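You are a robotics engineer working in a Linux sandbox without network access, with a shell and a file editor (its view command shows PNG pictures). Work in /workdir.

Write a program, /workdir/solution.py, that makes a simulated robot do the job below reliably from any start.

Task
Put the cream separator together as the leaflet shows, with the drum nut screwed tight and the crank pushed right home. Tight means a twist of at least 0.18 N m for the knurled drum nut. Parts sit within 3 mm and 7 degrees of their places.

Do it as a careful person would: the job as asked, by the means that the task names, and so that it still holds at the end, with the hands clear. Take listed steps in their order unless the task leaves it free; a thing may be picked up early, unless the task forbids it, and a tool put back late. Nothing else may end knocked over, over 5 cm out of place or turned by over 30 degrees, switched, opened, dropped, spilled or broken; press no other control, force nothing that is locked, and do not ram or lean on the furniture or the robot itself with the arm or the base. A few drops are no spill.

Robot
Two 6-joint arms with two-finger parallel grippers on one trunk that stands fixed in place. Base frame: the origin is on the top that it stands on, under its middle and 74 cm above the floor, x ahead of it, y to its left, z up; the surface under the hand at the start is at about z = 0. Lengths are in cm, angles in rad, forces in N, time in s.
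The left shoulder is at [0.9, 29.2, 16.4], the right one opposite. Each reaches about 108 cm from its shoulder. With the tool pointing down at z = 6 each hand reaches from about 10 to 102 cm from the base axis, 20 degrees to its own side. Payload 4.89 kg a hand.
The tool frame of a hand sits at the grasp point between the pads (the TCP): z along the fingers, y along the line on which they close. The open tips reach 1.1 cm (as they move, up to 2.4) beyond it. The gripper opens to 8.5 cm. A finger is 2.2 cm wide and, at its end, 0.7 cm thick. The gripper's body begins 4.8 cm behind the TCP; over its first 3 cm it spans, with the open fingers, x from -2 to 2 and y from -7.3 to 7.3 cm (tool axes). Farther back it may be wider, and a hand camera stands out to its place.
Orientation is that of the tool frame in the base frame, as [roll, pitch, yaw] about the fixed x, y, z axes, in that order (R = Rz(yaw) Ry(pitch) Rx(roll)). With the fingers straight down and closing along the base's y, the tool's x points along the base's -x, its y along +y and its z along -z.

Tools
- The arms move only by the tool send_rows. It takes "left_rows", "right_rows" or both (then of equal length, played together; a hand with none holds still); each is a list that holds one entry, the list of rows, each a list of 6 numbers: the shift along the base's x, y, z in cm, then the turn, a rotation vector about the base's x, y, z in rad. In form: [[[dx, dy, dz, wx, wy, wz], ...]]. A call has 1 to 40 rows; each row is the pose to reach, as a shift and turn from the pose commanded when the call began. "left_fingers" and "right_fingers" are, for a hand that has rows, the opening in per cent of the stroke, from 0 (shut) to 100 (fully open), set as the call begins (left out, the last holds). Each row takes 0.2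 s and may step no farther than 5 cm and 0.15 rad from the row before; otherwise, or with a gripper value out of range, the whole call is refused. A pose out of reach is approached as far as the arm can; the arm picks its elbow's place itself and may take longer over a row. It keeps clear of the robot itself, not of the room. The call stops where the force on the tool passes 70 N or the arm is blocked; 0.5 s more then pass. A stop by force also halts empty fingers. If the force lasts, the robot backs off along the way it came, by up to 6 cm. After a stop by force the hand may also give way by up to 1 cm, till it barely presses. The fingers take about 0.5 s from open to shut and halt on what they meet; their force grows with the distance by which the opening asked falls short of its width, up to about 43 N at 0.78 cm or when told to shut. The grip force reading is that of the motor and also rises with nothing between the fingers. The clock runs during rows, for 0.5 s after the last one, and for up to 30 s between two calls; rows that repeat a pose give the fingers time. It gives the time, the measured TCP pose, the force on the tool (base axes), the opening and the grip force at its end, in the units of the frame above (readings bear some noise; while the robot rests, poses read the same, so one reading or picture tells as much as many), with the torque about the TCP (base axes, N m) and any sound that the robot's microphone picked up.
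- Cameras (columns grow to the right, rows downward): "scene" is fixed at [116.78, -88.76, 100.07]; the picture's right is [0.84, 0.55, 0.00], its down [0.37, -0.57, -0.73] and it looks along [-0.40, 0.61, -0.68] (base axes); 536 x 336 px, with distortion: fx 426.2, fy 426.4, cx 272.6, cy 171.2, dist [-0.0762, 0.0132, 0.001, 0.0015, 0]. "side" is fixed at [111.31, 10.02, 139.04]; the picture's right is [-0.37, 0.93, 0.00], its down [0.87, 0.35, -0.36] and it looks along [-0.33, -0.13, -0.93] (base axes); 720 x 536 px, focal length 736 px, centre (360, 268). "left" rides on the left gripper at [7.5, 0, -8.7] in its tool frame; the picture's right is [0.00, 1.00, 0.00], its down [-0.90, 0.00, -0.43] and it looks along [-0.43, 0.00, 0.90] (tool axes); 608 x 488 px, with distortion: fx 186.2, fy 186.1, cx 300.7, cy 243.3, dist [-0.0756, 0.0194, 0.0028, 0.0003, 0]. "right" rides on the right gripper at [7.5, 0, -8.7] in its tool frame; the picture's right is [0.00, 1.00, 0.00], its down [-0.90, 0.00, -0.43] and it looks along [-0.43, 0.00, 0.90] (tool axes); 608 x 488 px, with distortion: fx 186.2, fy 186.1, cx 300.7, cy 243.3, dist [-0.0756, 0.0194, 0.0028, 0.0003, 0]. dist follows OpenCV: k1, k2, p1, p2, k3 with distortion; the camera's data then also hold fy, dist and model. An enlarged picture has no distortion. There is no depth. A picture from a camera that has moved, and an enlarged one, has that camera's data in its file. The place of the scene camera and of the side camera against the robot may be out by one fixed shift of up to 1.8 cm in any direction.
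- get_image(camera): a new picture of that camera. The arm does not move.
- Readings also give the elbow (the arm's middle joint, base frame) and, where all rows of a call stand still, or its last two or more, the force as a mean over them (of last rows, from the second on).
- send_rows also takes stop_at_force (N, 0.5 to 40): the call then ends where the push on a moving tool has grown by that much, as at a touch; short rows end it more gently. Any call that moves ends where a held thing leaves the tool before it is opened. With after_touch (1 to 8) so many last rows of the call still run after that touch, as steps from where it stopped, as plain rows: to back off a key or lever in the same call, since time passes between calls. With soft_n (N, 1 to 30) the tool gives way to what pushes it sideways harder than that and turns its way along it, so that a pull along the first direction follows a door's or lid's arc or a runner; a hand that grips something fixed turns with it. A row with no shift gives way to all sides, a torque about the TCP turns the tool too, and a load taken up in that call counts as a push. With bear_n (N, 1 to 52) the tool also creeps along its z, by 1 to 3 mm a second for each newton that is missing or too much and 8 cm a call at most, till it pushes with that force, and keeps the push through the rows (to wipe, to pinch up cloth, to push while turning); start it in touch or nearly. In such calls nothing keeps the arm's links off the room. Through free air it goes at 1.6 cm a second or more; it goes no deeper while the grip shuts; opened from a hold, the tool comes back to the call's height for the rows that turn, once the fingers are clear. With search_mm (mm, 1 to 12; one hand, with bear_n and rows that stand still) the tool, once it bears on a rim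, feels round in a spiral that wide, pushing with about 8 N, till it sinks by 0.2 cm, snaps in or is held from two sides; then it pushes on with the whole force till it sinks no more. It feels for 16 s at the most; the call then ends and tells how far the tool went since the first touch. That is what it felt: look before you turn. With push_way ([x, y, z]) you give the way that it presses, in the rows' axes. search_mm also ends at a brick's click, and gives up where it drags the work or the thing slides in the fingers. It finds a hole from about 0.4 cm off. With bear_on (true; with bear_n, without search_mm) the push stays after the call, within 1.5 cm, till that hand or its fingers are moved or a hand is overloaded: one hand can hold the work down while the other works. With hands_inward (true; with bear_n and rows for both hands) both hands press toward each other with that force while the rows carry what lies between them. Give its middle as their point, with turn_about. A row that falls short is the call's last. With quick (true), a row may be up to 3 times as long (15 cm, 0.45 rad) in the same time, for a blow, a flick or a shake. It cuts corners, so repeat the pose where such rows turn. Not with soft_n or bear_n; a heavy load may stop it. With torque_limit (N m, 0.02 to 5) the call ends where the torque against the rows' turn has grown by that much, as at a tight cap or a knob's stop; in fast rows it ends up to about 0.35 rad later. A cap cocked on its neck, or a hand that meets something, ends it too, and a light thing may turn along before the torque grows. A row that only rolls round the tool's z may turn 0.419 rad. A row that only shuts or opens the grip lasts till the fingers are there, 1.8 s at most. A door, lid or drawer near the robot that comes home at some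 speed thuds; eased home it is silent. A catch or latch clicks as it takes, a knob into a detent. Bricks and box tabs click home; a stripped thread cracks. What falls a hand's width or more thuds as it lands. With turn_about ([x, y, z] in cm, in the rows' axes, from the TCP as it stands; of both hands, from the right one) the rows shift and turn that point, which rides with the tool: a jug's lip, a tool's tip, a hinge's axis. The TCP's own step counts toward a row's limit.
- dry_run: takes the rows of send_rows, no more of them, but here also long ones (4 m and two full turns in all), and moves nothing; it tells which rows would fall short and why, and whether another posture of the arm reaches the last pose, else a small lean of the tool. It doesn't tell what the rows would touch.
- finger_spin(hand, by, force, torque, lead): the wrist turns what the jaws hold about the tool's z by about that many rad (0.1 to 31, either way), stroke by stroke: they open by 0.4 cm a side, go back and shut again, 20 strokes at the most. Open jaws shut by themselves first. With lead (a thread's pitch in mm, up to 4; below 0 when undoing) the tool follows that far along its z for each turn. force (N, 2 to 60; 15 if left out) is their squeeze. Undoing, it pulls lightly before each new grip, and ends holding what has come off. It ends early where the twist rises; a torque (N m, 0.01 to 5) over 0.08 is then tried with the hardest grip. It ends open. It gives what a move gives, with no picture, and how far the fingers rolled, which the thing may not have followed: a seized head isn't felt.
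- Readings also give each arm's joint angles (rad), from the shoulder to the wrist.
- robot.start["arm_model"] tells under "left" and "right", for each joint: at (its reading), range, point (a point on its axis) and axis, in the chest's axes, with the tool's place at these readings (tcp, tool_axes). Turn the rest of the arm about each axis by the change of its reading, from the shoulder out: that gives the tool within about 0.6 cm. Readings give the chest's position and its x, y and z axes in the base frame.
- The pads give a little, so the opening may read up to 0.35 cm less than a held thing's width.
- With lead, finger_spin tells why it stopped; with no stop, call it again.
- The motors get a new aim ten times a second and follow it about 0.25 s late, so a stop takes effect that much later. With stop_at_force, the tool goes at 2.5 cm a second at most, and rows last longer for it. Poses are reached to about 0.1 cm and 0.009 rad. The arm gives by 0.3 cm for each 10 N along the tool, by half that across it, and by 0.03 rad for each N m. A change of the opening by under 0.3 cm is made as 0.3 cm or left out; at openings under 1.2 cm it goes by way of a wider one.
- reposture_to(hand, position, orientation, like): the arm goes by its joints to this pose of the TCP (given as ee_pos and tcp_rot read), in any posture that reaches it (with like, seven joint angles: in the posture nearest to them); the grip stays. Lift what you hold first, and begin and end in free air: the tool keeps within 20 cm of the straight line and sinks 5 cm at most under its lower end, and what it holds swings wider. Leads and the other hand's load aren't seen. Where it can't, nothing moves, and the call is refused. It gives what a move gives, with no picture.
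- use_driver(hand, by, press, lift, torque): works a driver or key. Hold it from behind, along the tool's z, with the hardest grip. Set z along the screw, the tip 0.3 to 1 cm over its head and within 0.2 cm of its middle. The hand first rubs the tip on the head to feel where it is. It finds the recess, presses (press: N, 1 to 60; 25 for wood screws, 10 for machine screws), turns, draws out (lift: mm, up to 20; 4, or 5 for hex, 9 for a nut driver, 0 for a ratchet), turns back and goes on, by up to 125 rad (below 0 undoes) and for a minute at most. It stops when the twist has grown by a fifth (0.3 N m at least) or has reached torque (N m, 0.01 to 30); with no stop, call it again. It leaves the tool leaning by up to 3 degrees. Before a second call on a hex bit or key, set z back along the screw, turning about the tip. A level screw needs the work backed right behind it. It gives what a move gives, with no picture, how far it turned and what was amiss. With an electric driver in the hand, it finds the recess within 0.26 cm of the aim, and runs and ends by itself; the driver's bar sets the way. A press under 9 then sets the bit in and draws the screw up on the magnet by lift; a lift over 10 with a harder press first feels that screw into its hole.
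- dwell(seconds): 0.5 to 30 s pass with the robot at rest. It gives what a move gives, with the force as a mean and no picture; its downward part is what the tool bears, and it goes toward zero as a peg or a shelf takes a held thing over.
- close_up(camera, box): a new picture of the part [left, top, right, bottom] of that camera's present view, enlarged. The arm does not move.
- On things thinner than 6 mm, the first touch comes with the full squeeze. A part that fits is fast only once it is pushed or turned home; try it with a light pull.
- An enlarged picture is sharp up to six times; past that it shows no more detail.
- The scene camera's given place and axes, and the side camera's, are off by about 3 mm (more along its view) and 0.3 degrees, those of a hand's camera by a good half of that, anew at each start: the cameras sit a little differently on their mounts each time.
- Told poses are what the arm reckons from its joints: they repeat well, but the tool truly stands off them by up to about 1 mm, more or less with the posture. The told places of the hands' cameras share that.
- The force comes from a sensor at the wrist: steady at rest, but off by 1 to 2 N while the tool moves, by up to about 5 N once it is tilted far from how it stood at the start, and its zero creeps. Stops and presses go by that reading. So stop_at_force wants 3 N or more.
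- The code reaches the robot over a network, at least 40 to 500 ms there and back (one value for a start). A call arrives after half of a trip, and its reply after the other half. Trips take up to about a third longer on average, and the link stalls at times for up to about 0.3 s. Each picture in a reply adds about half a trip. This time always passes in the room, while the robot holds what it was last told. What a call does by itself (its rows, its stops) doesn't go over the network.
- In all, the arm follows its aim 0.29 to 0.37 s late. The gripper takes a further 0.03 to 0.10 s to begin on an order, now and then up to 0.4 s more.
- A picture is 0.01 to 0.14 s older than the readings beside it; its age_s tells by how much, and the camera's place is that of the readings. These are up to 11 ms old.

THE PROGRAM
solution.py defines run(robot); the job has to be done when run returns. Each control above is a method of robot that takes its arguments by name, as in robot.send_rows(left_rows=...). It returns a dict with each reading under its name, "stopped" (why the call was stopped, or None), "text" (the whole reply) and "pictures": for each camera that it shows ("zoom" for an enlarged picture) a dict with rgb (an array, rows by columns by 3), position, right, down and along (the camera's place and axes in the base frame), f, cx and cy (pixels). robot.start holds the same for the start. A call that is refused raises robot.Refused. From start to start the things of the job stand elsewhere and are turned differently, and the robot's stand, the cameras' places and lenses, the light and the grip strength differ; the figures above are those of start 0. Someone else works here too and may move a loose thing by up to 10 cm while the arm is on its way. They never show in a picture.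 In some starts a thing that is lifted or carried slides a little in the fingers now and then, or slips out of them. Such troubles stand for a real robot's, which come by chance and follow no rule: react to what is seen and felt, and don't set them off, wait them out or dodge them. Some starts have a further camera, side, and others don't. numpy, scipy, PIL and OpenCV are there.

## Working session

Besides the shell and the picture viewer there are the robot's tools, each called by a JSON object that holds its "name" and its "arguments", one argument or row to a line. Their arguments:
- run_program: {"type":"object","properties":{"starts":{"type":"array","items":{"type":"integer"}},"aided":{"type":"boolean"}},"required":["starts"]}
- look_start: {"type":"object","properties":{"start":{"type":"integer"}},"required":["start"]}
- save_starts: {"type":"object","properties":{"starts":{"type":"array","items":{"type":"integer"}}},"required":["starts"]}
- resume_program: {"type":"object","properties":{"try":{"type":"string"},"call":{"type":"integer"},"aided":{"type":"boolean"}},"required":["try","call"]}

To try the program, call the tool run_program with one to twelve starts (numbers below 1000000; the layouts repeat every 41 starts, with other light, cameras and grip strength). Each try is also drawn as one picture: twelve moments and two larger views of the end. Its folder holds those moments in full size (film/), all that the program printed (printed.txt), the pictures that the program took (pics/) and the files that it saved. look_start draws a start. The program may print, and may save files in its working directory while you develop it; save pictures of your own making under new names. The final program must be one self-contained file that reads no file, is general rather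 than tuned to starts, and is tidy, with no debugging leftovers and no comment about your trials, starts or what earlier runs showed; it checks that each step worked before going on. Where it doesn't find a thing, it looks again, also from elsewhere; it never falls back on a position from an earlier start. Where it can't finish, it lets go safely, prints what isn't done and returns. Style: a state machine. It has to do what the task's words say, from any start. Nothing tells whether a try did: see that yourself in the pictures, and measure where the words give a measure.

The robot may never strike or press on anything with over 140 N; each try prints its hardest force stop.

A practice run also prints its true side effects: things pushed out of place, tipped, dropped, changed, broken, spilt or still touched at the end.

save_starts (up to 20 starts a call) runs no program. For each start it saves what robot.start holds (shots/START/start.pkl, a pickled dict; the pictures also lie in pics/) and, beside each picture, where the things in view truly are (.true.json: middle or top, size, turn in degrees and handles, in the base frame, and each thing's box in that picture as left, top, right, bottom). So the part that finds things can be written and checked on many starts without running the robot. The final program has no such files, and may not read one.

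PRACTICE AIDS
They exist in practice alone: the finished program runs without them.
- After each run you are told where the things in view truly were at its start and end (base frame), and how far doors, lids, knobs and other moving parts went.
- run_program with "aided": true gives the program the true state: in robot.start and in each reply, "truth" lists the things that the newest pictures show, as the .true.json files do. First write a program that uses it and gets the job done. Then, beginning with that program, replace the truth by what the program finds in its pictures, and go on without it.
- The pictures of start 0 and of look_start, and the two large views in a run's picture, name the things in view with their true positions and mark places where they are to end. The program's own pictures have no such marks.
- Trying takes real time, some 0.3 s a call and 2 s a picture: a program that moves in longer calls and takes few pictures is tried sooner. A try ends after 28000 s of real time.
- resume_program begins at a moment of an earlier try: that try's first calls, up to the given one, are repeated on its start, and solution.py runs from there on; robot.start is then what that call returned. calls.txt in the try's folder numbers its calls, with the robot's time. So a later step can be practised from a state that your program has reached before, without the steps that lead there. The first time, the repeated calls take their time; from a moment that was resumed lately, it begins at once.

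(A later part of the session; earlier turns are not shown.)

```bash
cd /workdir/dev; ls; wc -l *.py; cat mk.sh; cat h_job.py
```

```text
_all.py
a_geom.py
b_parts.py
b_table.py
c_vis.py
d_arm.py
e1.py
e10.py
e11.py
e12.py
e13.py
e14.py
e15.py
e16.py
e17.py
e18.py
e19.py
e2.py
e20.py
e21.py
e22.py
e3.py
e4.py
e5.py
e6.py
e7.py
e8.py
e9.py
e_hand.py
ed.py
f_find.py
fl.sh
g_leaf.py
g_more.py
g_parts.py
g_plan.py
g_stand.py
geofit.py
h_job.py
lg.sh
lib0.py
mk.sh
ortho.py
t1.py
t_arm.py
t_armov.py
t_crank.py
t_crank2.py
t_det.py
t_det2.py
t_drum.py
t_fix.py
t_lean.py
t_loc0.py
t_mem.py
t_mos.py
t_mos2.py
t_plan.py
t_rep.py
t_route.py
t_s2.py
t_seat.py
t_slide.py
t_stat.py
t_tab.py
t_v.py
t_why.py
ut.py
x_lib.py
y_k.py
y_seat.py
y_skip.py
z_dev.py
  2291 _all.py
   267 a_geom.py
    99 b_parts.py
   149 b_table.py
   162 c_vis.py
    62 d_arm.py
    14 e1.py
    33 e10.py
    19 e11.py
    13 e12.py
    14 e13.py
    12 e14.py
    28 e15.py
    10 e16.py
    19 e17.py
    34 e18.py
    12 e19.py
    21 e2.py
    28 e20.py
    37 e21.py
    28 e22.py
    25 e3.py
    43 e4.py
    19 e5.py
     8 e6.py
    41 e7.py
    11 e8.py
    13 e9.py
   170 e_hand.py
     4 ed.py
   329 f_find.py
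    15 g_leaf.py
    37 g_more.py
    48 g_parts.py
   386 g_plan.py
    13 g_stand.py
    51 geofit.py
   659 h_job.py
    67 lib0.py
    15 ortho.py
    11 t1.py
    13 t_arm.py
    10 t_armov.py
    15 t_crank.py
    19 t_crank2.py
    31 t_det.py
    25 t_det2.py
     6 t_drum.py
    13 t_fix.py
    14 t_lean.py
     9 t_loc0.py
    13 t_mem.py
    11 t_mos.py
    15 t_mos2.py
    63 t_plan.py
    11 t_rep.py
    26 t_route.py
    12 t_s2.py
    19 t_seat.py
    12 t_slide.py
    14 t_stat.py
    17 t_tab.py
    24 t_v.py
    31 t_why.py
    42 ut.py
    74 x_lib.py
     1 y_k.py
    18 y_seat.py
     5 y_skip.py
    90 z_dev.py
  5970 total
#!/bin/bash
# ./mk.sh [extra dev files]; no extras = the final program
cd /workdir/dev; cat a_geom.py b_parts.py b_table.py c_vis.py f_find.py d_arm.py e_hand.py g_plan.py h_job.py "$@" > /workdir/solution.py
python3 -m pyflakes /workdir/solution.py 2>/dev/null | head; python3 -c "import ast;ast.parse(open('/workdir/solution.py').read())"


# --------------------------------------------------------------- the job

State = enum.Enum("State", "SURVEY CHOOSE APPROACH TIP DRAG GRIP CARRY SET_DOWN AIM INSERT TIGHTEN RELEASE PUSH_HOME "
                           "CHECK INSPECT HUNT SEARCH FIND_STAND FINISH END")

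SIDES = {"left": 1, "right": -1}
AREAS = {"left": np.array([(16, -3), (82, 58)]), "right": np.array([(16, -60), (82, 3)])}
SEEN = 0.33  # the share of a part's edges that a close look must confirm
TRIES = 24  # for each step
TIGHT = 0.3  # N m
THREAD = 1.5  # mm a turn
WIDE = (0.4, 0.2, 0.1, 0.05, 0.025)  # blurs for a fit from a rough guess
FIXTURE_ROUNDS = ((0.25, np.arange(-7.5, 8, 1.5)), (0.2, np.arange(-40, 41, 2)))
TIPPED = 0.15  # rad, of the seal on its pedestal


def raised(ring):
    """The level pose that a seal takes as its highest point is pinched, once it is tipped on its pedestal."""
    if ring.tilt < TIPPED:
        return upright(ring.p + 0.75 * Z)
    high = level(heading(-ring.axis))
    return upright(ring.p + 2.82 * (unit(high - ring.axis * (high @ ring.axis)) - high), heading(high))


class Job:
    """The state machine. Each state is a method that gives the next state."""

    def __init__(self, robot):
        self.link = Link(robot)
        self.hands = [Hand(self.link, side) for side in ("right", "left")]
        self.hand, self.onlooker = self.hands[0], Onlooker(self.link)
        self.fixtures, self.loose = [], []
        self.machine = None  # the stand with what has been put on it
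        self.bench = None  # two corners (x, y) of what is known to be bench
        self.done = 0  # steps of the leaflet
        self.tries, self.searches, self.misses = 0, 0, 0
        self.shunned, self.dragged = [], []  # poses of the tool that failed, and directions in which the part was dragged
        self.target, self.plan = None, None
        self.spot = None  # where the part was last known to be
        self.tight = False

    def run(self):
        state = State.SURVEY
        while state is not State.END:
            try:
                state = getattr(self, state.name.lower())()
            except self.link.robot.Refused as refusal:
                print("The robot refused a call:", refusal)
                state = State.END if state is State.FINISH else State.FINISH

    # ---- helpers

    @property
    def step(self):
        return STEPS[self.done]

    @property
    def way(self):
        """The direction from which the present part comes to its place."""
        return self.machine.pose.R @ self.step.way

    @property
    def drop(self):
        """How far short of its place the held part is let go."""
        return self.step.drop + self.plan.grip.drop

    @property
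    def known(self):
        return [thing for thing in [*self.fixtures, self.machine, *self.loose] if thing]

    def space(self, hand=None, without=None):
        """The room round a hand, with one thing left out."""
        hand = hand or self.hand
        other = self.hands[hand is self.hands[0]]
        return Space(hand, other.arm, other.joints if hand is self.hand else other.arm.solve(self.parking(other)),
                     [thing for thing in self.known if thing is not without])

    def travel(self, goal, opening=None, joints=None):
        """Takes the working hand to a pose by a clear way. Tells whether it got there."""
        hand = self.hand
        legs = plan_route(self.space(), goal, opening or 0.0, joints)
        if legs is None:
            return False
        hand.move(*legs, step=3.0 if hand.held else 4.5, opening=opening)
        return np.linalg.norm(hand.pose.p - goal.p) < 1 and np.linalg.norm(rotvec_of(goal.R @ hand.pose.R.T)) < 0.1

    def parking(self, hand):
        return pointing_down((29, 29 * SIDES[hand.side], 60))

    def use(self, hand):
        """Parks the working hand, if it is another, and works with this one from now on."""
        if hand is not self.hand:
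            self.travel(self.parking(self.hand))
            self.hand = hand

    def overlook(self, shift=(0, 0)):
        """Pictures of the working hand's half of the bench, from two places."""
        hand, side, sights = self.hand, SIDES[self.hand.side], []
        for x, y, middle in ((57, 32, 30), (53, 9, 13)):
            places = [pointing_down((x + shift[0] - back, (y + shift[1] - back) * side, 42)) for back in (0, 3, 6, 9)]
            postures = [self.space().posture(place, []) or (None, np.inf) for place in places]
            if self.travel(places[np.argmin([max(cost, 0.3) for _, cost in postures])], 8.5):
                sights.append([hand.look([[x + a, middle * side + y + b, 0] for a in (-15.5, 15.5) for b in (-18, 18)], 0)
                               for x in (33.5, 64) for y in (-17.5, 17.5)])
        return sights

    def look_round(self, points, height):
        """Pictures of these points from three sides, with the hand as little over this height as there is room for."""
        middle, views = (points.min(axis=0) + points.max(axis=0)) / 2 * [1, 1, 0], []
        if not self.hand.held:
            self.use(min(self.hands, key=lambda hand: abs(np.linalg.norm(middle - hand.arm.points[0]) - 50) - 25 * (hand is self.hand)))
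        hand, space = self.hand, self.space()
        body = np.vstack([gripper(8.5).points[::7], *([hand.hold(hand.held.shape.hull)] if hand.held else [])])
        inward = unit((hand.arm.points[0] - middle) * [1, 1, 0])
        for side in np.array([-2, 0, 2]) * np.sign(-wrap(hand.pose.yaw - np.pi) + 1e-6):
            for back, rise, more in itertools.product((0, 8, -8, 16), (0, 4, 9, 15), (0, -0.5, 0.5)):
                place = pointing_down(middle + back * inward + Z * (height + rise), side + more)
                posture = space.room(place(body)) > 1.5 and space.posture(place, [])
                if posture and self.travel(place, None if hand.held else 8.5, posture[0]):
                    views.append(hand.look(points))
                    break
        return views

    def find_leaflet(self, shift=(0, 0)):
        """Looks down on the leaflet's easel, which stands close to both upper arms."""
        if self.travel(pointing_down((33 + shift[0], 8 + shift[1], 52)), 8.5):
            view = TopView([self.hand.look([(x, y, 0) for x in (0, 45) for y in (-32, 48)], 0)])
            return find([leaflet], [([view], np.array([(18, -20), (48, 30)]))], (), FIXTURE_ROUNDS)
        return []

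    def onlook(self, point, *others):
        """What the scene camera shows round a point near the machine. others are shapes and poses that may hide it."""
        return self.onlooker.look(point, self.machine, [blind for hand in self.hands for blind in hand.blinds], others)

    def calibrate_camera(self):
        """Looks at the bare stand from all round to learn how the working hand's camera sits."""
        views = []
        for height, yaw in ((27, -2), (15, -2), (15, 0), (27, 0), (27, 2), (15, 2)):
            if self.travel(pointing_down(self.machine.pose.p + Z * height, yaw), 8.5):
                views.append(self.hand.look(self.machine.points, 0.5))
        self.machine.pose, self.hand.correction = calibrate(STAND, self.machine.pose, views)

    def missing(self):
        """The parts that are still to be put on and whose places aren't known."""
        wanted = [step.part for step in STEPS[self.done:]]
        for thing in self.loose:
            if thing.part in wanted:
                wanted.remove(thing.part)
        return wanted

    def retry(self, why, state=State.CHOOSE):
        """Begins the step anew with empty fingers."""
        print(f"{self.step.part.name}: {why}")
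        self.hand.held = None
        self.tries += 1
        return state if self.tries < TRIES else State.FINISH

    def holds(self):
        """Whether the fingers still stand as wide as the part."""
        hand, grip = self.hand, self.plan.grip
        if hand.slipped:
            hand.slipped = False
            hand.fingers(grip.ask)
        return abs(hand.opening - grip.width) < 0.3

    def lost(self, in_the_air=True):
        """What to do when the fingers no longer hold the part as they took it."""
        hand = self.hand
        if in_the_air and hand.opening > self.plan.grip.ask + 0.15:
            return State.SET_DOWN
        self.spot = hand.load(self.step.part.shape.middle)
        self.let_go(4)
        near = np.linalg.norm((self.spot - self.machine.pose(self.step.seat.p))[:2]) < 6
        return self.retry("it has left the fingers", State.INSPECT if near else State.HUNT)

    def engaged(self, thing):
        """Whether a thing has got hold of its place on the machine, or is just about to."""
        step, pose = self.step, self.machine.pose.inv() @ thing.pose
        out = (pose.p - step.seat.p) @ step.way
        return (out < step.mouth - 0.1 and np.linalg.norm(pose.p - step.seat.p - out * step.way) < 0.5
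                and pose.tilt < 0.25 and (not thing.part.period or abs(wrap(pose.yaw - step.seat.yaw)) < 0.3))

    def handling(self, thing):
        """A search for the ways to bring this thing to its place; the working hand's space comes first in it."""
        spaces = [self.space(hand, thing) for hand in sorted(self.hands, key=lambda hand: hand is not self.hand)]
        return Handling(spaces, self.step, self.machine.pose, thing.pose.R, free_spots(spaces[0], thing, self.bench))

    def best_grasp(self, thing, hands=1):
        """The best way to take a thing with the working hand, or with either of two; its cost is that of the whole way."""
        search, grips = self.handling(thing), thing.part.grips
        if self.on_pedestal(thing):
            thing, grips = Thing(seal, raised(thing.pose)), RAISED_WALL if thing.pose.tilt > TIPPED else grips
        for rank, space in enumerate(search.spaces[:hands]):
            search.take(space, thing, grips, 0.5 * rank, shunned=self.shunned)
        plan = search.solve()
        if plan:
            plan.cost = search.cost
        return plan

    def best_set_down(self):
        """Where to put the held thing down so that the next grasp gets further; else, where to put it down at all."""
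        hand, grip = self.hand, self.plan.grip
        search, shape = self.handling(Thing(self.step.part, hand.load)), self.step.part.shape
        search.put(search.spaces[0], grip, hand.hold)
        poses = [resting(shape, turn(Z * yaw) @ DOWN @ hand.hold.R, 1.0) for yaw in np.arange(8) * FULL / 8]
        poses = [pose.shifted(spot - pose(shape.middle) * [1, 1, 0]) for pose in poses for spot, _ in search.spots]
        return search.solve() or search.aside or plan_release(search.spaces[0], grip, hand.hold, poses, 3 * Z, hand.joints)

    def on_pedestal(self, thing):
        return thing.part is seal and any(fixture.part is pedestal and np.linalg.norm(thing.middle - fixture.middle) < 1.6
                                          for fixture in self.fixtures)

    def measure(self, thing):
        """Looks closely at a thing under the hand and notes its pose. Tells whether it is there."""
        hand, space = self.hand, self.space(without=thing)
        others = beside(thing, self.known)
        views, spin = [hand.look(thing.points, 1.2)], 0.1 * bool(thing.part.period)
        fit = fit_shape(thing.shape, thing.pose, views, (0.5, 0.5, 0.1, 0.1, 0.1, spin), others, WIDE, thing.pose.R)
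        if fit.support < SEEN * 0.7:
            return False
        levels = [*space.floor(fit.pose(thing.shape.hull)), 1.7 if thing.part in (seal, disc, brass_cone) else 0.0]
        rest = min(levels, key=lambda height: abs(height - fit.pose.p[2]))
        if fit.pose.tilt < 0.2 and abs(rest - fit.pose.p[2]) < 0.4:
            flat = Pose(fit.pose.p + views[0].rays(views[0].project(fit.pose.p)) * (rest - fit.pose.p[2])
                        / views[0].rays(views[0].project(fit.pose.p))[2], swing(fit.pose.axis, Z) @ fit.pose.R)
            level_fit = fit_shape(thing.shape, flat, views, (0.2, 0.2, 0.02, 0, 0, spin), others)
            if level_fit.support > max(fit.support - 0.07, SEEN):
                thing.pose = level_fit.pose
                return True
        for yaw in (1.2, -1.2, 0.6, -0.6):
            aside = hand.pose.turned(turn(Z * yaw), thing.middle)
            joints = hand.arm.solve(aside, hand.joints)
            if joints is not None and self.travel(aside, joints=joints):
                views.append(hand.look(fit.pose(thing.shape.hull), 1.0))
                break
        fit = fit_shape(thing.shape, fit.pose, views, (0.4, 0.4, 0.4, 0.1, 0.1, spin), others, WIDE, fit.pose.R)
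        thing.pose = fit.pose
        return fit.support > SEEN

    def recheck(self, sights):
        """Follows the known loose things that have been shifted a little, and forgets those that are gone."""
        for thing in list(self.loose):
            views = [view for view in itertools.chain(*sights) if view.shows(view.project(thing.pose(thing.shape.hull))).all()]
< truncated lines 395-534 >
...drag(self.space(hand, thing), thing, self.bench, self.dragged) for hand in self.hands])
        plan, way = min(options, key=lambda option: option[0].cost + (option[0].hand is not self.hand), default=(None, None))
        if plan:
            self.use(plan.hand)
            self.dragged.append(way)
            if self.travel(plan.tool.shifted(Z * 2.5), 0.0, plan.joints):
                hand = self.hand
                hand.creep(plan.tool.shifted(-Z * 0.8), Z, force=3.0)
                hand.play([hand.pose.shifted(way * 0.4 * (i + 1)) for i in range(10)], bear_n=4, soft_n=8)
                hand.move(hand.pose.shifted(Z * 4), step=1.5)
        self.loose.remove(thing)
        self.spot = thing.middle
        return self.retry("there is no room to take it", State.HUNT)

    def grip(self):
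        """Takes the thing and lifts it clear."""
        hand, thing, plan = self.hand, self.target, self.plan
        self.loose.remove(thing)
        reached = self.reach_for(plan, thing)
        if reached:
            hand.fingers(plan.grip.ask)
        if not reached or not self.holds():
            if reached:
                self.let_go(4)
            self.loose.append(thing)
            self.shunned.append(plan.tool)
            return self.retry("the fingers missed it", State.CHOOSE if len(self.shunned) % 3 else State.DRAG)
        hand.held, hand.hold = thing, hand.pose.inv() @ plan.tool @ plan.hold
        if thing.part is nut and self.engaged(thing):
            return State.TIGHTEN
        hand.move(hand.pose.shifted(Z * 2.5), step=1.0)
        return State.CARRY if self.holds() else self.lost(in_the_air=False)

    def carry(self):
        """Brings the part before its place, if it can go there as it is held."""
        hand, step = self.hand, self.step
        plan = plan_seating(self.space(), self.plan.grip, hand.hold, step, self.machine.pose, hand.joints)
        if plan is None:
            return State.SET_DOWN
        self.plan = plan
        arrived = self.travel(plan.tool.shifted(self.way * (step.travel - self.drop + 0.5)), joints=plan.joints)
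        if not self.holds():
            return self.lost()
        return State.AIM if arrived else State.SET_DOWN

    def set_down(self):
        """Puts the part on a free spot, to take it anew. One that has slid out of its grip goes down by feel."""
        hand, thing = self.hand, self.hand.held
        plan = self.best_set_down()
        if plan is None:
            return State.FINISH
        self.travel(plan.tool.shifted(Z * (2 if self.holds() else 5)), joints=plan.joints)
        aimed, sure = plan.tool @ hand.hold, self.holds()
        if hand.opening < plan.grip.ask + 0.15:
            return self.lost()
        sure = sure and self.see_load()
        goal = aimed @ hand.hold.inv() if sure else plan.tool
        hand.creep(goal.shifted((hand.pose.p - goal.p) * [1, 1, 0] - Z * 1.2), Z, [1.2], force=3.0)
        thing.pose, self.spot = hand.load, hand.load(thing.shape.middle)
        sure = sure and self.holds() and thing.part.at_rest(thing.pose.R)
        self.let_go(5)
        self.loose += [thing] if sure else []
        return self.retry("put down to be taken anew", State.CHOOSE if sure else State.HUNT)

    def see_load(self, views=()):
        """Looks how the held thing sits in the fingers. Tells whether it shows there."""
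        hand, thing, others = self.hand, self.hand.held, [(self.machine.shape, self.machine.pose)]
        views, best = [hand.look(hand.load(thing.shape.hull), 0.9), *views], Fit(hand.load)
        tool, pads = hand.pose, hand.pose(Z * (tip_reach(hand.opening) - 0.5))
        for shift, angle in [(0, 0), (0.6, 0), (0, 0.2), (0, -0.2), (1.2, 0), (0.6, 0.4), (0.6, -0.4)]:
            start = hand.load.shifted(-Z * shift).turned(turn(tool.R[:, 1] * angle), pads)
            fit = fit_shape(thing.shape, start, views, (0.3, 0.1, 0.2, 0.04, 0.1, 0.06), others, frame=tool.R)
            best = fit if fit.support > best.support + 0.03 else best
            if best.support > SEEN * 1.5:
                break
        hand.hold = tool.inv() @ best.pose
        return best.support > SEEN * 0.8

    def aim(self):
        """Looks at the part and the machine, and sets the part right before its place."""
        hand, step, machine = self.hand, self.step, self.machine
        top = machine.points[np.linalg.norm(machine.points - hand.load.p, axis=1) < 16]
        fit = fit_shape(machine.shape, machine.pose, [hand.look(top, 0.5)], (0.25, 0.25, 0.03, 0, 0, 0.01),
                        [(hand.held.shape, hand.load)])
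        if fit.support > SEEN * 0.7:
            machine.pose = fit.pose
        elif fit.count > 60 and self.misses % 2 == 0:
            return State.FIND_STAND
        seen = self.see_load(self.onlook(hand.load.p - 2 * self.way, (hand.held.shape, hand.load)))
        if not self.holds() or not seen:
            return self.lost()
        seat = machine.pose @ step.seat.shifted(step.way * self.drop)
        spin = heading(seat.R.T @ hand.load.R[:, 0])
        spin -= wrap(spin, step.part.period) if step.part.period else 0.0
        goal = seat @ Pose(R=turn(Z * spin)) @ hand.hold.inv()
        if np.linalg.norm(rotvec_of(goal.R @ self.plan.tool.R.T)) > 0.15:
            return State.CARRY
        self.plan.tool = goal
        return State.INSERT

    def short(self):
        """How far the held part is from where it is to be let go."""
        return float((self.hand.load.p - (self.plan.tool @ self.hand.hold).p) @ self.way)

    def insert(self):
        """Lowers the part by feel, and presses it home."""
        hand, step, way = self.hand, self.step, self.way
        goal = self.plan.tool.shifted(-way * 0.25)
        hand.creep(goal, way, [step.mouth - self.drop + 0.25])
        if not self.holds():
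            return self.lost(in_the_air=False)
        if step.part is drum and 0.3 < self.short() < 1.2:
            self.turn_onto_spindle()
        elif self.short() > 0.3:
            hand.bear(-way, 8, search_mm=3)
            if self.short() > 0.3 and self.holds():
                hand.creep(goal.shifted(hand.pose.p - goal.p - way * ((hand.pose.p - goal.p) @ way)), way, force=6.0)
        if not self.holds():
            return self.lost(in_the_air=False)
        if self.short() > 0.3:
            hand.move(hand.pose.shifted(way * (step.travel - self.drop - self.short())), step=1.5)
            if not self.holds():
                return self.lost(in_the_air=False)
            self.misses += 1
            print(f"{step.part.name}: it doesn't go on")
            return State.AIM if self.misses % 3 else State.SET_DOWN
        if step.press:
            hand.bear(-way, step.press)
        return State.TIGHTEN if step.part is nut else State.RELEASE

    def turn_onto_spindle(self):
        """Turns the drum bottom under a light push till its square socket drops onto the spindle."""
        hand = self.hand
        for _ in range(6):
            start = hand.pose
            hand.play([start.turned(turn(-Z * 0.04 * (i + 1))) for i in range(8)], bear_n=5, torque_limit=0.1)
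            if self.short() < 0.65 or not self.holds():
                break
        hand.move(hand.pose.turned(turn(Z * 0.05)))
        hand.bear(-Z, 8)

    def tighten(self):
        """Starts the nut on its thread, takes it at its full depth, and spins it down till it is tight."""
        hand, start = self.hand, self.hand.pose
        hand.play([start.turned(turn(-Z * 0.14 * (i + 1))) for i in range(27)], bear_n=5, torque_limit=0.15)
        above = hand.pose(Z * tip_reach(hand.opening))[2] - hand.load.p[2] - 0.25
        if above > 0.1:
            hand.fingers(self.plan.grip.open)
            hand.move(hand.pose.shifted(-Z * above), step=0.5)
        for _ in range(5):
            reply = self.link.call("finger_spin", hand=hand.side, by=14, force=25, torque=TIGHT, lead=THREAD)
            self.tight = "torque asked" in reply["text"]
            if self.tight or hand.pose.p[2] + tip_reach(3.0) * hand.pose.axis[2] < self.step.seat.p[2] - 0.1:
                break
        self.let_go(3)
        return State.CHECK

    def release(self):
        self.let_go(5)
        return State.PUSH_HOME if self.step.part is crank else State.CHECK

    def push_home(self):
        """Pushes the crank onto its shaft with the shut fingers, and eases them off again."""
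        way, seat, back = self.way, self.machine.pose @ self.step.seat, self.step.mouth + 0.6
        plans = filter(None, [plan_push(self.space(hand), seat(X * 2.4), way, back) for hand in self.hands])
        plan = min(plans, key=lambda plan: plan.cost + 1.5 * (plan.hand is not self.hand), default=None)
        if plan:
            self.loose.append(Thing(crank, seat.shifted(way * self.step.drop)))
            self.use(plan.hand)
            arrived = self.travel(plan.tool.shifted(way * back), 0.0, plan.joints)
            self.loose.pop()
            if arrived:
                hand = self.hand
                hand.creep(plan.tool.shifted(-way * 0.4), way, [self.step.drop + 0.4])
                hand.bear(-way, 10)
                hand.play([hand.pose.shifted(way * out) for out in (0.05, 0.1, 0.15, 0.2, 0.3, 0.4, 0.6, 1, 1.5, 2, 2.5, 2.5)])
        return State.CHECK

    def sits(self, views):
        """Whether the pictures show the part in its place, rather than short of it, or what it would hide there."""
        step, machine = self.step, self.machine
        free = np.r_[0.08 + 0.15 * step.way, 0.02, 0.02, 0.03 * bool(step.part.period)]
        seat, others = machine.pose @ step.seat, [(machine.shape, machine.pose)]
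        fits = [fit_shape(step.part.shape, seat.shifted(self.way * out), views, free, others, frame=machine.pose.R)
                for out in (0, 0.5, 1.0)]
        fit = max(fits, key=lambda fit: fit.support + 0.02 * (fit is fits[0]))
        bare, covered = (fit_shape(machine.shape, machine.pose, views, np.zeros(6), others, (0.06,))
                         for others in ([], [(step.part.shape, fit.pose)]))
        hidden = (bare.support * bare.count - covered.support * covered.count) / max(bare.count - covered.count, 30)
        return (fit.support > max(SEEN * 0.8, hidden) and np.linalg.norm(fit.pose.p - seat.p) < 0.28
                and np.linalg.norm(rotvec_of(fit.pose.R @ seat.R.T)) < 0.1 and (self.tight or step.part is not nut))

    def next_step(self):
        self.machine.shape = self.machine.shape.joined(self.step.part.shape, self.step.seat)
        self.done, self.tries, self.misses, self.shunned, self.dragged = self.done + 1, 0, 0, [], []
        return State.CHOOSE if self.done < len(STEPS) else State.FINISH

    def check(self):
        """Looks whether the part that was just let go sits in its place."""
        shape, seat = self.step.part.shape, self.machine.pose @ self.step.seat
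        views = [self.hand.look(seat(shape.hull), 1.2), *self.onlook(seat.p, (shape, seat))]
        return self.next_step() if self.sits(views) else State.INSPECT

    def inspect(self):
        """Looks from several sides whether the part is on the machine, in its place or on its way there."""
        step, machine = self.step, self.machine
        seat = machine.pose @ step.seat
        outline = np.vstack([seat.shifted(self.way * out)(step.part.shape.hull) for out in (0, step.travel)])
        views = self.look_round(outline, max(machine.top, outline[:, 2].max()) + 5)
        views += self.onlook(seat.p, (step.part.shape, seat))
        if self.sits(views):
            return self.next_step()
        things = [settle(Thing(step.part, seat.shifted(self.way * out)), views, self.known, WIDE[1:])
                  for out in np.arange(0.3, step.travel, 0.6)]
        thing = max(things, key=lambda thing: thing.support * ((thing.pose.p - seat.p) @ self.way > -0.2))
        if thing.support > SEEN * 1.3 and (thing.pose.p - seat.p) @ self.way > -0.2:
            self.loose.append(thing)
            return self.retry("it doesn't sit in its place")
        self.spot = seat.p
        return self.retry("it isn't in its place", State.HUNT)

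    def hunt(self):
        """Looks round the spot where the part was last known to be, for it and for what it may have knocked aside."""
        part, area = self.step.part, self.spot[:2] + 13 * AROUND
        under = np.vstack([thing.points for thing in self.known if thing.part is not leaflet])
        top = under[np.linalg.norm(under[:, :2] - self.spot[:2], axis=1) < 13, 2].max(initial=0)
        corners = np.array([(x, y, z) for x in area[:, 0] for y in area[:, 1] for z in (0, 0.5 * top)])
        sights = [[view] for view in self.look_round(corners, max(top + 12, 26))]
        before = self.missing()
        self.recheck(sights)
        for other in [part] + [other for other in set(self.missing()) if self.missing().count(other) > before.count(other)]:
            self.gather(other, sights, area)
        return State.CHOOSE

    def search(self):
        """Looks over the whole bench for the part, each time from other places."""
        shift = ((0, 0), (-7, -6), (6, 5), (7, -7), (-6, 6))[self.searches % 5]
        self.searches += 1
        for hand in sorted(self.hands, key=lambda hand: hand is not self.hand):
            self.use(hand)
            sights = self.overlook(shift)
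            self.recheck(sights)
            if self.gather(self.step.part, sights, AREAS[hand.side]):
                return State.CHOOSE
        self.tries += 2
        return self.retry("not found", State.INSPECT)

    def find_stand(self):
        """Looks for the machine round its old place, where it doesn't show."""
        machine, area = self.machine, self.machine.pose.p[:2] + 12 * AROUND
        corners = np.array([(x, y, 0) for x in area[:, 0] for y in area[:, 1]])
        views = self.look_round(corners, machine.top + 16)
        tops = [TopView([view], machine.top / 2, area + 12 * AROUND) for view in views]
        axes = [turn(Z * yaw) @ machine.pose.R for yaw in np.arange(-0.7, 0.71, 0.07)]
        poses = scan(Part("machine", machine.shape, period=FULL), tops, area, axes, (0.0,)) if views else []
        fits = [fit_shape(machine.shape, pose, views, (0.4, 0.4, 0.02, 0, 0, 0.05), blurs=WIDE) for pose in [machine.pose, *poses]]
        machine.pose = max(fits, key=lambda fit: fit.support).pose
        self.misses += 1
        return State.CARRY if self.holds() else self.lost()

    def finish(self):
        """Lets go of what is held, takes the hands away and tells what isn't done."""
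        hand = self.hand
        if hand.held:
            lowest = hand.load(hand.held.shape.hull)[:, 2].min()
            hand.creep(hand.pose.shifted(-Z * lowest), Z, force=3.0)
            self.let_go(6)
        self.travel(self.parking(hand))
        left = [step.part.name for step in STEPS[self.done:]]
        print("Not put on: " + ", ".join(left) if left else "The separator is put together.")
        return State.END


def run(robot):
    Job(robot).run()
```

```bash
cd /workdir/dev; sed -n 225,372p h_job.py
```

```text
        if fit.pose.tilt < 0.2 and abs(rest - fit.pose.p[2]) < 0.4:
            flat = Pose(fit.pose.p + views[0].rays(views[0].project(fit.pose.p)) * (rest - fit.pose.p[2])
                        / views[0].rays(views[0].project(fit.pose.p))[2], swing(fit.pose.axis, Z) @ fit.pose.R)
            level_fit = fit_shape(thing.shape, flat, views, (0.2, 0.2, 0.02, 0, 0, spin), others)
            if level_fit.support > max(fit.support - 0.07, SEEN):
                thing.pose = level_fit.pose
                return True
        for yaw in (1.2, -1.2, 0.6, -0.6):
            aside = hand.pose.turned(turn(Z * yaw), thing.middle)
            joints = hand.arm.solve(aside, hand.joints)
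            if joints is not None and self.travel(aside, joints=joints):
                views.append(hand.look(fit.pose(thing.shape.hull), 1.0))
                break
        fit = fit_shape(thing.shape, fit.pose, views, (0.4, 0.4, 0.4, 0.1, 0.1, spin), others, WIDE, fit.pose.R)
        thing.pose = fit.pose
        return fit.support > SEEN

    def recheck(self, sights):
        """Follows the known loose things that have been shifted a little, and forgets those that are gone."""
        for thing in list(self.loose):
            views = [view for view in itertools.chain(*sights) if view.shows(view.project(thing.pose(thing.shape.hull))).all()]
            fit = fit_shape(thing.shape, thing.pose, views, (0.03, 0.03, 0.03, 0.01, 0.01, 0.01), beside(thing, self.known), (0.07,))
            if fit.count > 60 and fit.support < SEEN * 0.8:
                if settle(thing, views, self.known, WIDE[:4]).support < SEEN * 1.2:
                    self.loose.remove(thing)

    def gather(self, part, sights, area):
        """Looks for a part in an area, however it lies, and makes sure of it from close by. Tells whether it is there."""
        for thing in locate(part, sights, area, self.known)[:3] if sights else ():
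            if thing.support > SEEN * 0.6:
                self.loose.append(thing)
                views = self.look_round(thing.points, thing.top + 5)
                if settle(thing, views, self.known, WIDE).support > SEEN:
                    return True
                self.loose.remove(thing)
        return False

    def stand_off(self, plan, thing, distance):
        """Takes the open hand to where its finger tips are this far short of the thing."""
        out = plan.grip.way_out(plan.tool)
        inside = (thing.points @ out).max() - (plan.tool(gripper(plan.grip.open).hull) @ out).min()
        return self.travel(plan.tool.shifted(out * (min(inside, 3.5) + distance)), plan.grip.open, plan.joints)

    def reach_for(self, plan, thing):
        """Brings the open fingers round a thing. Tells whether they got there."""
        hand, out = self.hand, plan.grip.way_out(plan.tool)
        if not self.stand_off(plan, thing, 1.0):
            return False
        for force in (4.0, 5.0):
            hand.creep(plan.tool, out, force=force)
            if np.linalg.norm(hand.pose.p - plan.tool.p) < 0.2:
                return True
        hand.move(hand.pose.shifted(out * 3), step=1.5)
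        return False

    def let_go(self, distance):
        """Opens the fingers and draws them off."""
        hand, grip = self.hand, self.plan.grip
        hand.fingers(grip.open)
        hand.held = None
        hand.move(hand.pose.shifted(grip.way_out(hand.pose) * distance), step=2.0)

    # ---- states

    def survey(self):
        """Finds the stand, learns both cameras' places on it, and finds all other things."""
        right, left = self.hands
        self.use(left)
        for shift in ((0, 0), (-6, -5), (5, 6)):
            self.fixtures, sights = self.fixtures or self.find_leaflet(shift), {}
            for hand in (left, right):
                self.use(hand)
                sights[hand] = self.overlook(shift)
            middle = [TopView(views[-1]) for views in sights.values() if views]
            found = find([stand], [(middle, np.array([(30, -20), (75, 32)]))], self.fixtures)
            if found:
                break
        else:
            return State.FINISH
        self.machine, halves = found[0], {}
        for hand in (left, right):
            self.use(hand)
            self.calibrate_camera()
            for view in itertools.chain(*sights[hand]):
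                view.camera = view.camera @ hand.correction
            halves[hand] = [TopView(views) for views in sights[hand]]
        for part, hand, area, rounds in ((mat, left, [(35, 15), (70, 55)], FIXTURE_ROUNDS),
                                         (tray, right, [(25, -50), (55, -10)], FIXTURE_ROUNDS),
                                         (tub, left, [(10, 40), (50, 80)], [(0.1, FIXTURE_ROUNDS[0][1])])):
            self.fixtures += find([part], [(halves[hand], np.array(area))], self.fixtures, rounds)
        self.fixtures += [Thing(pedestal, thing.pose) for thing in self.fixtures if thing.part is tray]
        self.loose = find(self.missing(), [(halves[hand], AREAS[hand.side]) for hand in self.hands], self.known)
        for hand in self.hands:
            for part in self.missing():
                self.gather(part, sights[hand], AREAS[hand.side])
        under = np.vstack([thing.points[:, :2] for thing in self.known if thing.part is not tub])
        self.bench = np.array([under.min(axis=0) - [0, 4], under.max(axis=0) + [0, 4]])
        return State.CHOOSE

    def choose(self):
        """Picks the thing, the hand and the grasp for the present step."""
        things = [thing for thing in self.loose if thing.part is self.step.part]
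        if not things:
            return State.SEARCH
        on_machine = [thing for thing in things if self.machine.shape.distance(self.machine.pose, thing.points[::5]).min() < 0.6]
        things, options = on_machine or things, []
        if self.step.part is crank and self.engaged(things[0]):
            self.loose.remove(things[0])
            return State.PUSH_HOME
        for thing in sorted(things, key=lambda thing: thing.pose.tilt + 0.01 * np.linalg.norm(thing.middle - self.machine.middle)):
            plan = self.best_grasp(thing, hands=2)
            options += [(thing, plan)] if plan else []
            if plan and plan.cost < 2:
                break
        if not options:
            self.target = things[0]
            return State.DRAG
        self.target, self.plan = min(options, key=lambda option: option[1].cost)
        self.use(self.plan.hand)
        return State.APPROACH

    def approach(self):
        """Goes over the thing, looks whether and just how it lies there, and plans the grasp anew."""
        thing, plan = self.target, self.plan
        if not self.stand_off(plan, thing, 3.5):
            self.shunned.append(plan.tool)
            return self.retry("no way to it", State.CHOOSE if len(self.shunned) % 3 else State.DRAG)
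        if not self.measure(thing):
            self.loose.remove(thing)
            self.spot = thing.middle
            return self.retry("it isn't where it was", State.HUNT)
        self.plan = self.best_grasp(thing)
        if self.on_pedestal(thing) and (self.plan is None or thing.pose.tilt < TIPPED):
            return State.TIP
        return State.GRIP if self.plan else self.retry("no way to take it")

    def tip(self):
        """Presses the seal's rim off its pedestal, so that the far side rises and a finger fits inside it."""
        hand, ring = self.hand, self.target
        ring.pose = upright(np.r_[ring.pose.p[:2], LEVELS[2]])
        pinch = self.best_grasp(ring)
        if pinch is None:
            return self.retry("no way to take it")
        high = pinch.tool(Z * tip_reach(0.5) + X * 1.1 * np.sign(-pinch.tool.R[2, 0])) - ring.pose.p
        ring.pose = upright(ring.pose.p, heading(-high))
        space, out = self.space(without=ring), ring.pose.R[:, 0]
        presses = filter(None, (plan_grasp(space, ring, tool, grip) for _, tool, grip in grasps(ring, ON_RIM)))
        press = min(presses, key=lambda plan: plan.cost, default=None)
```

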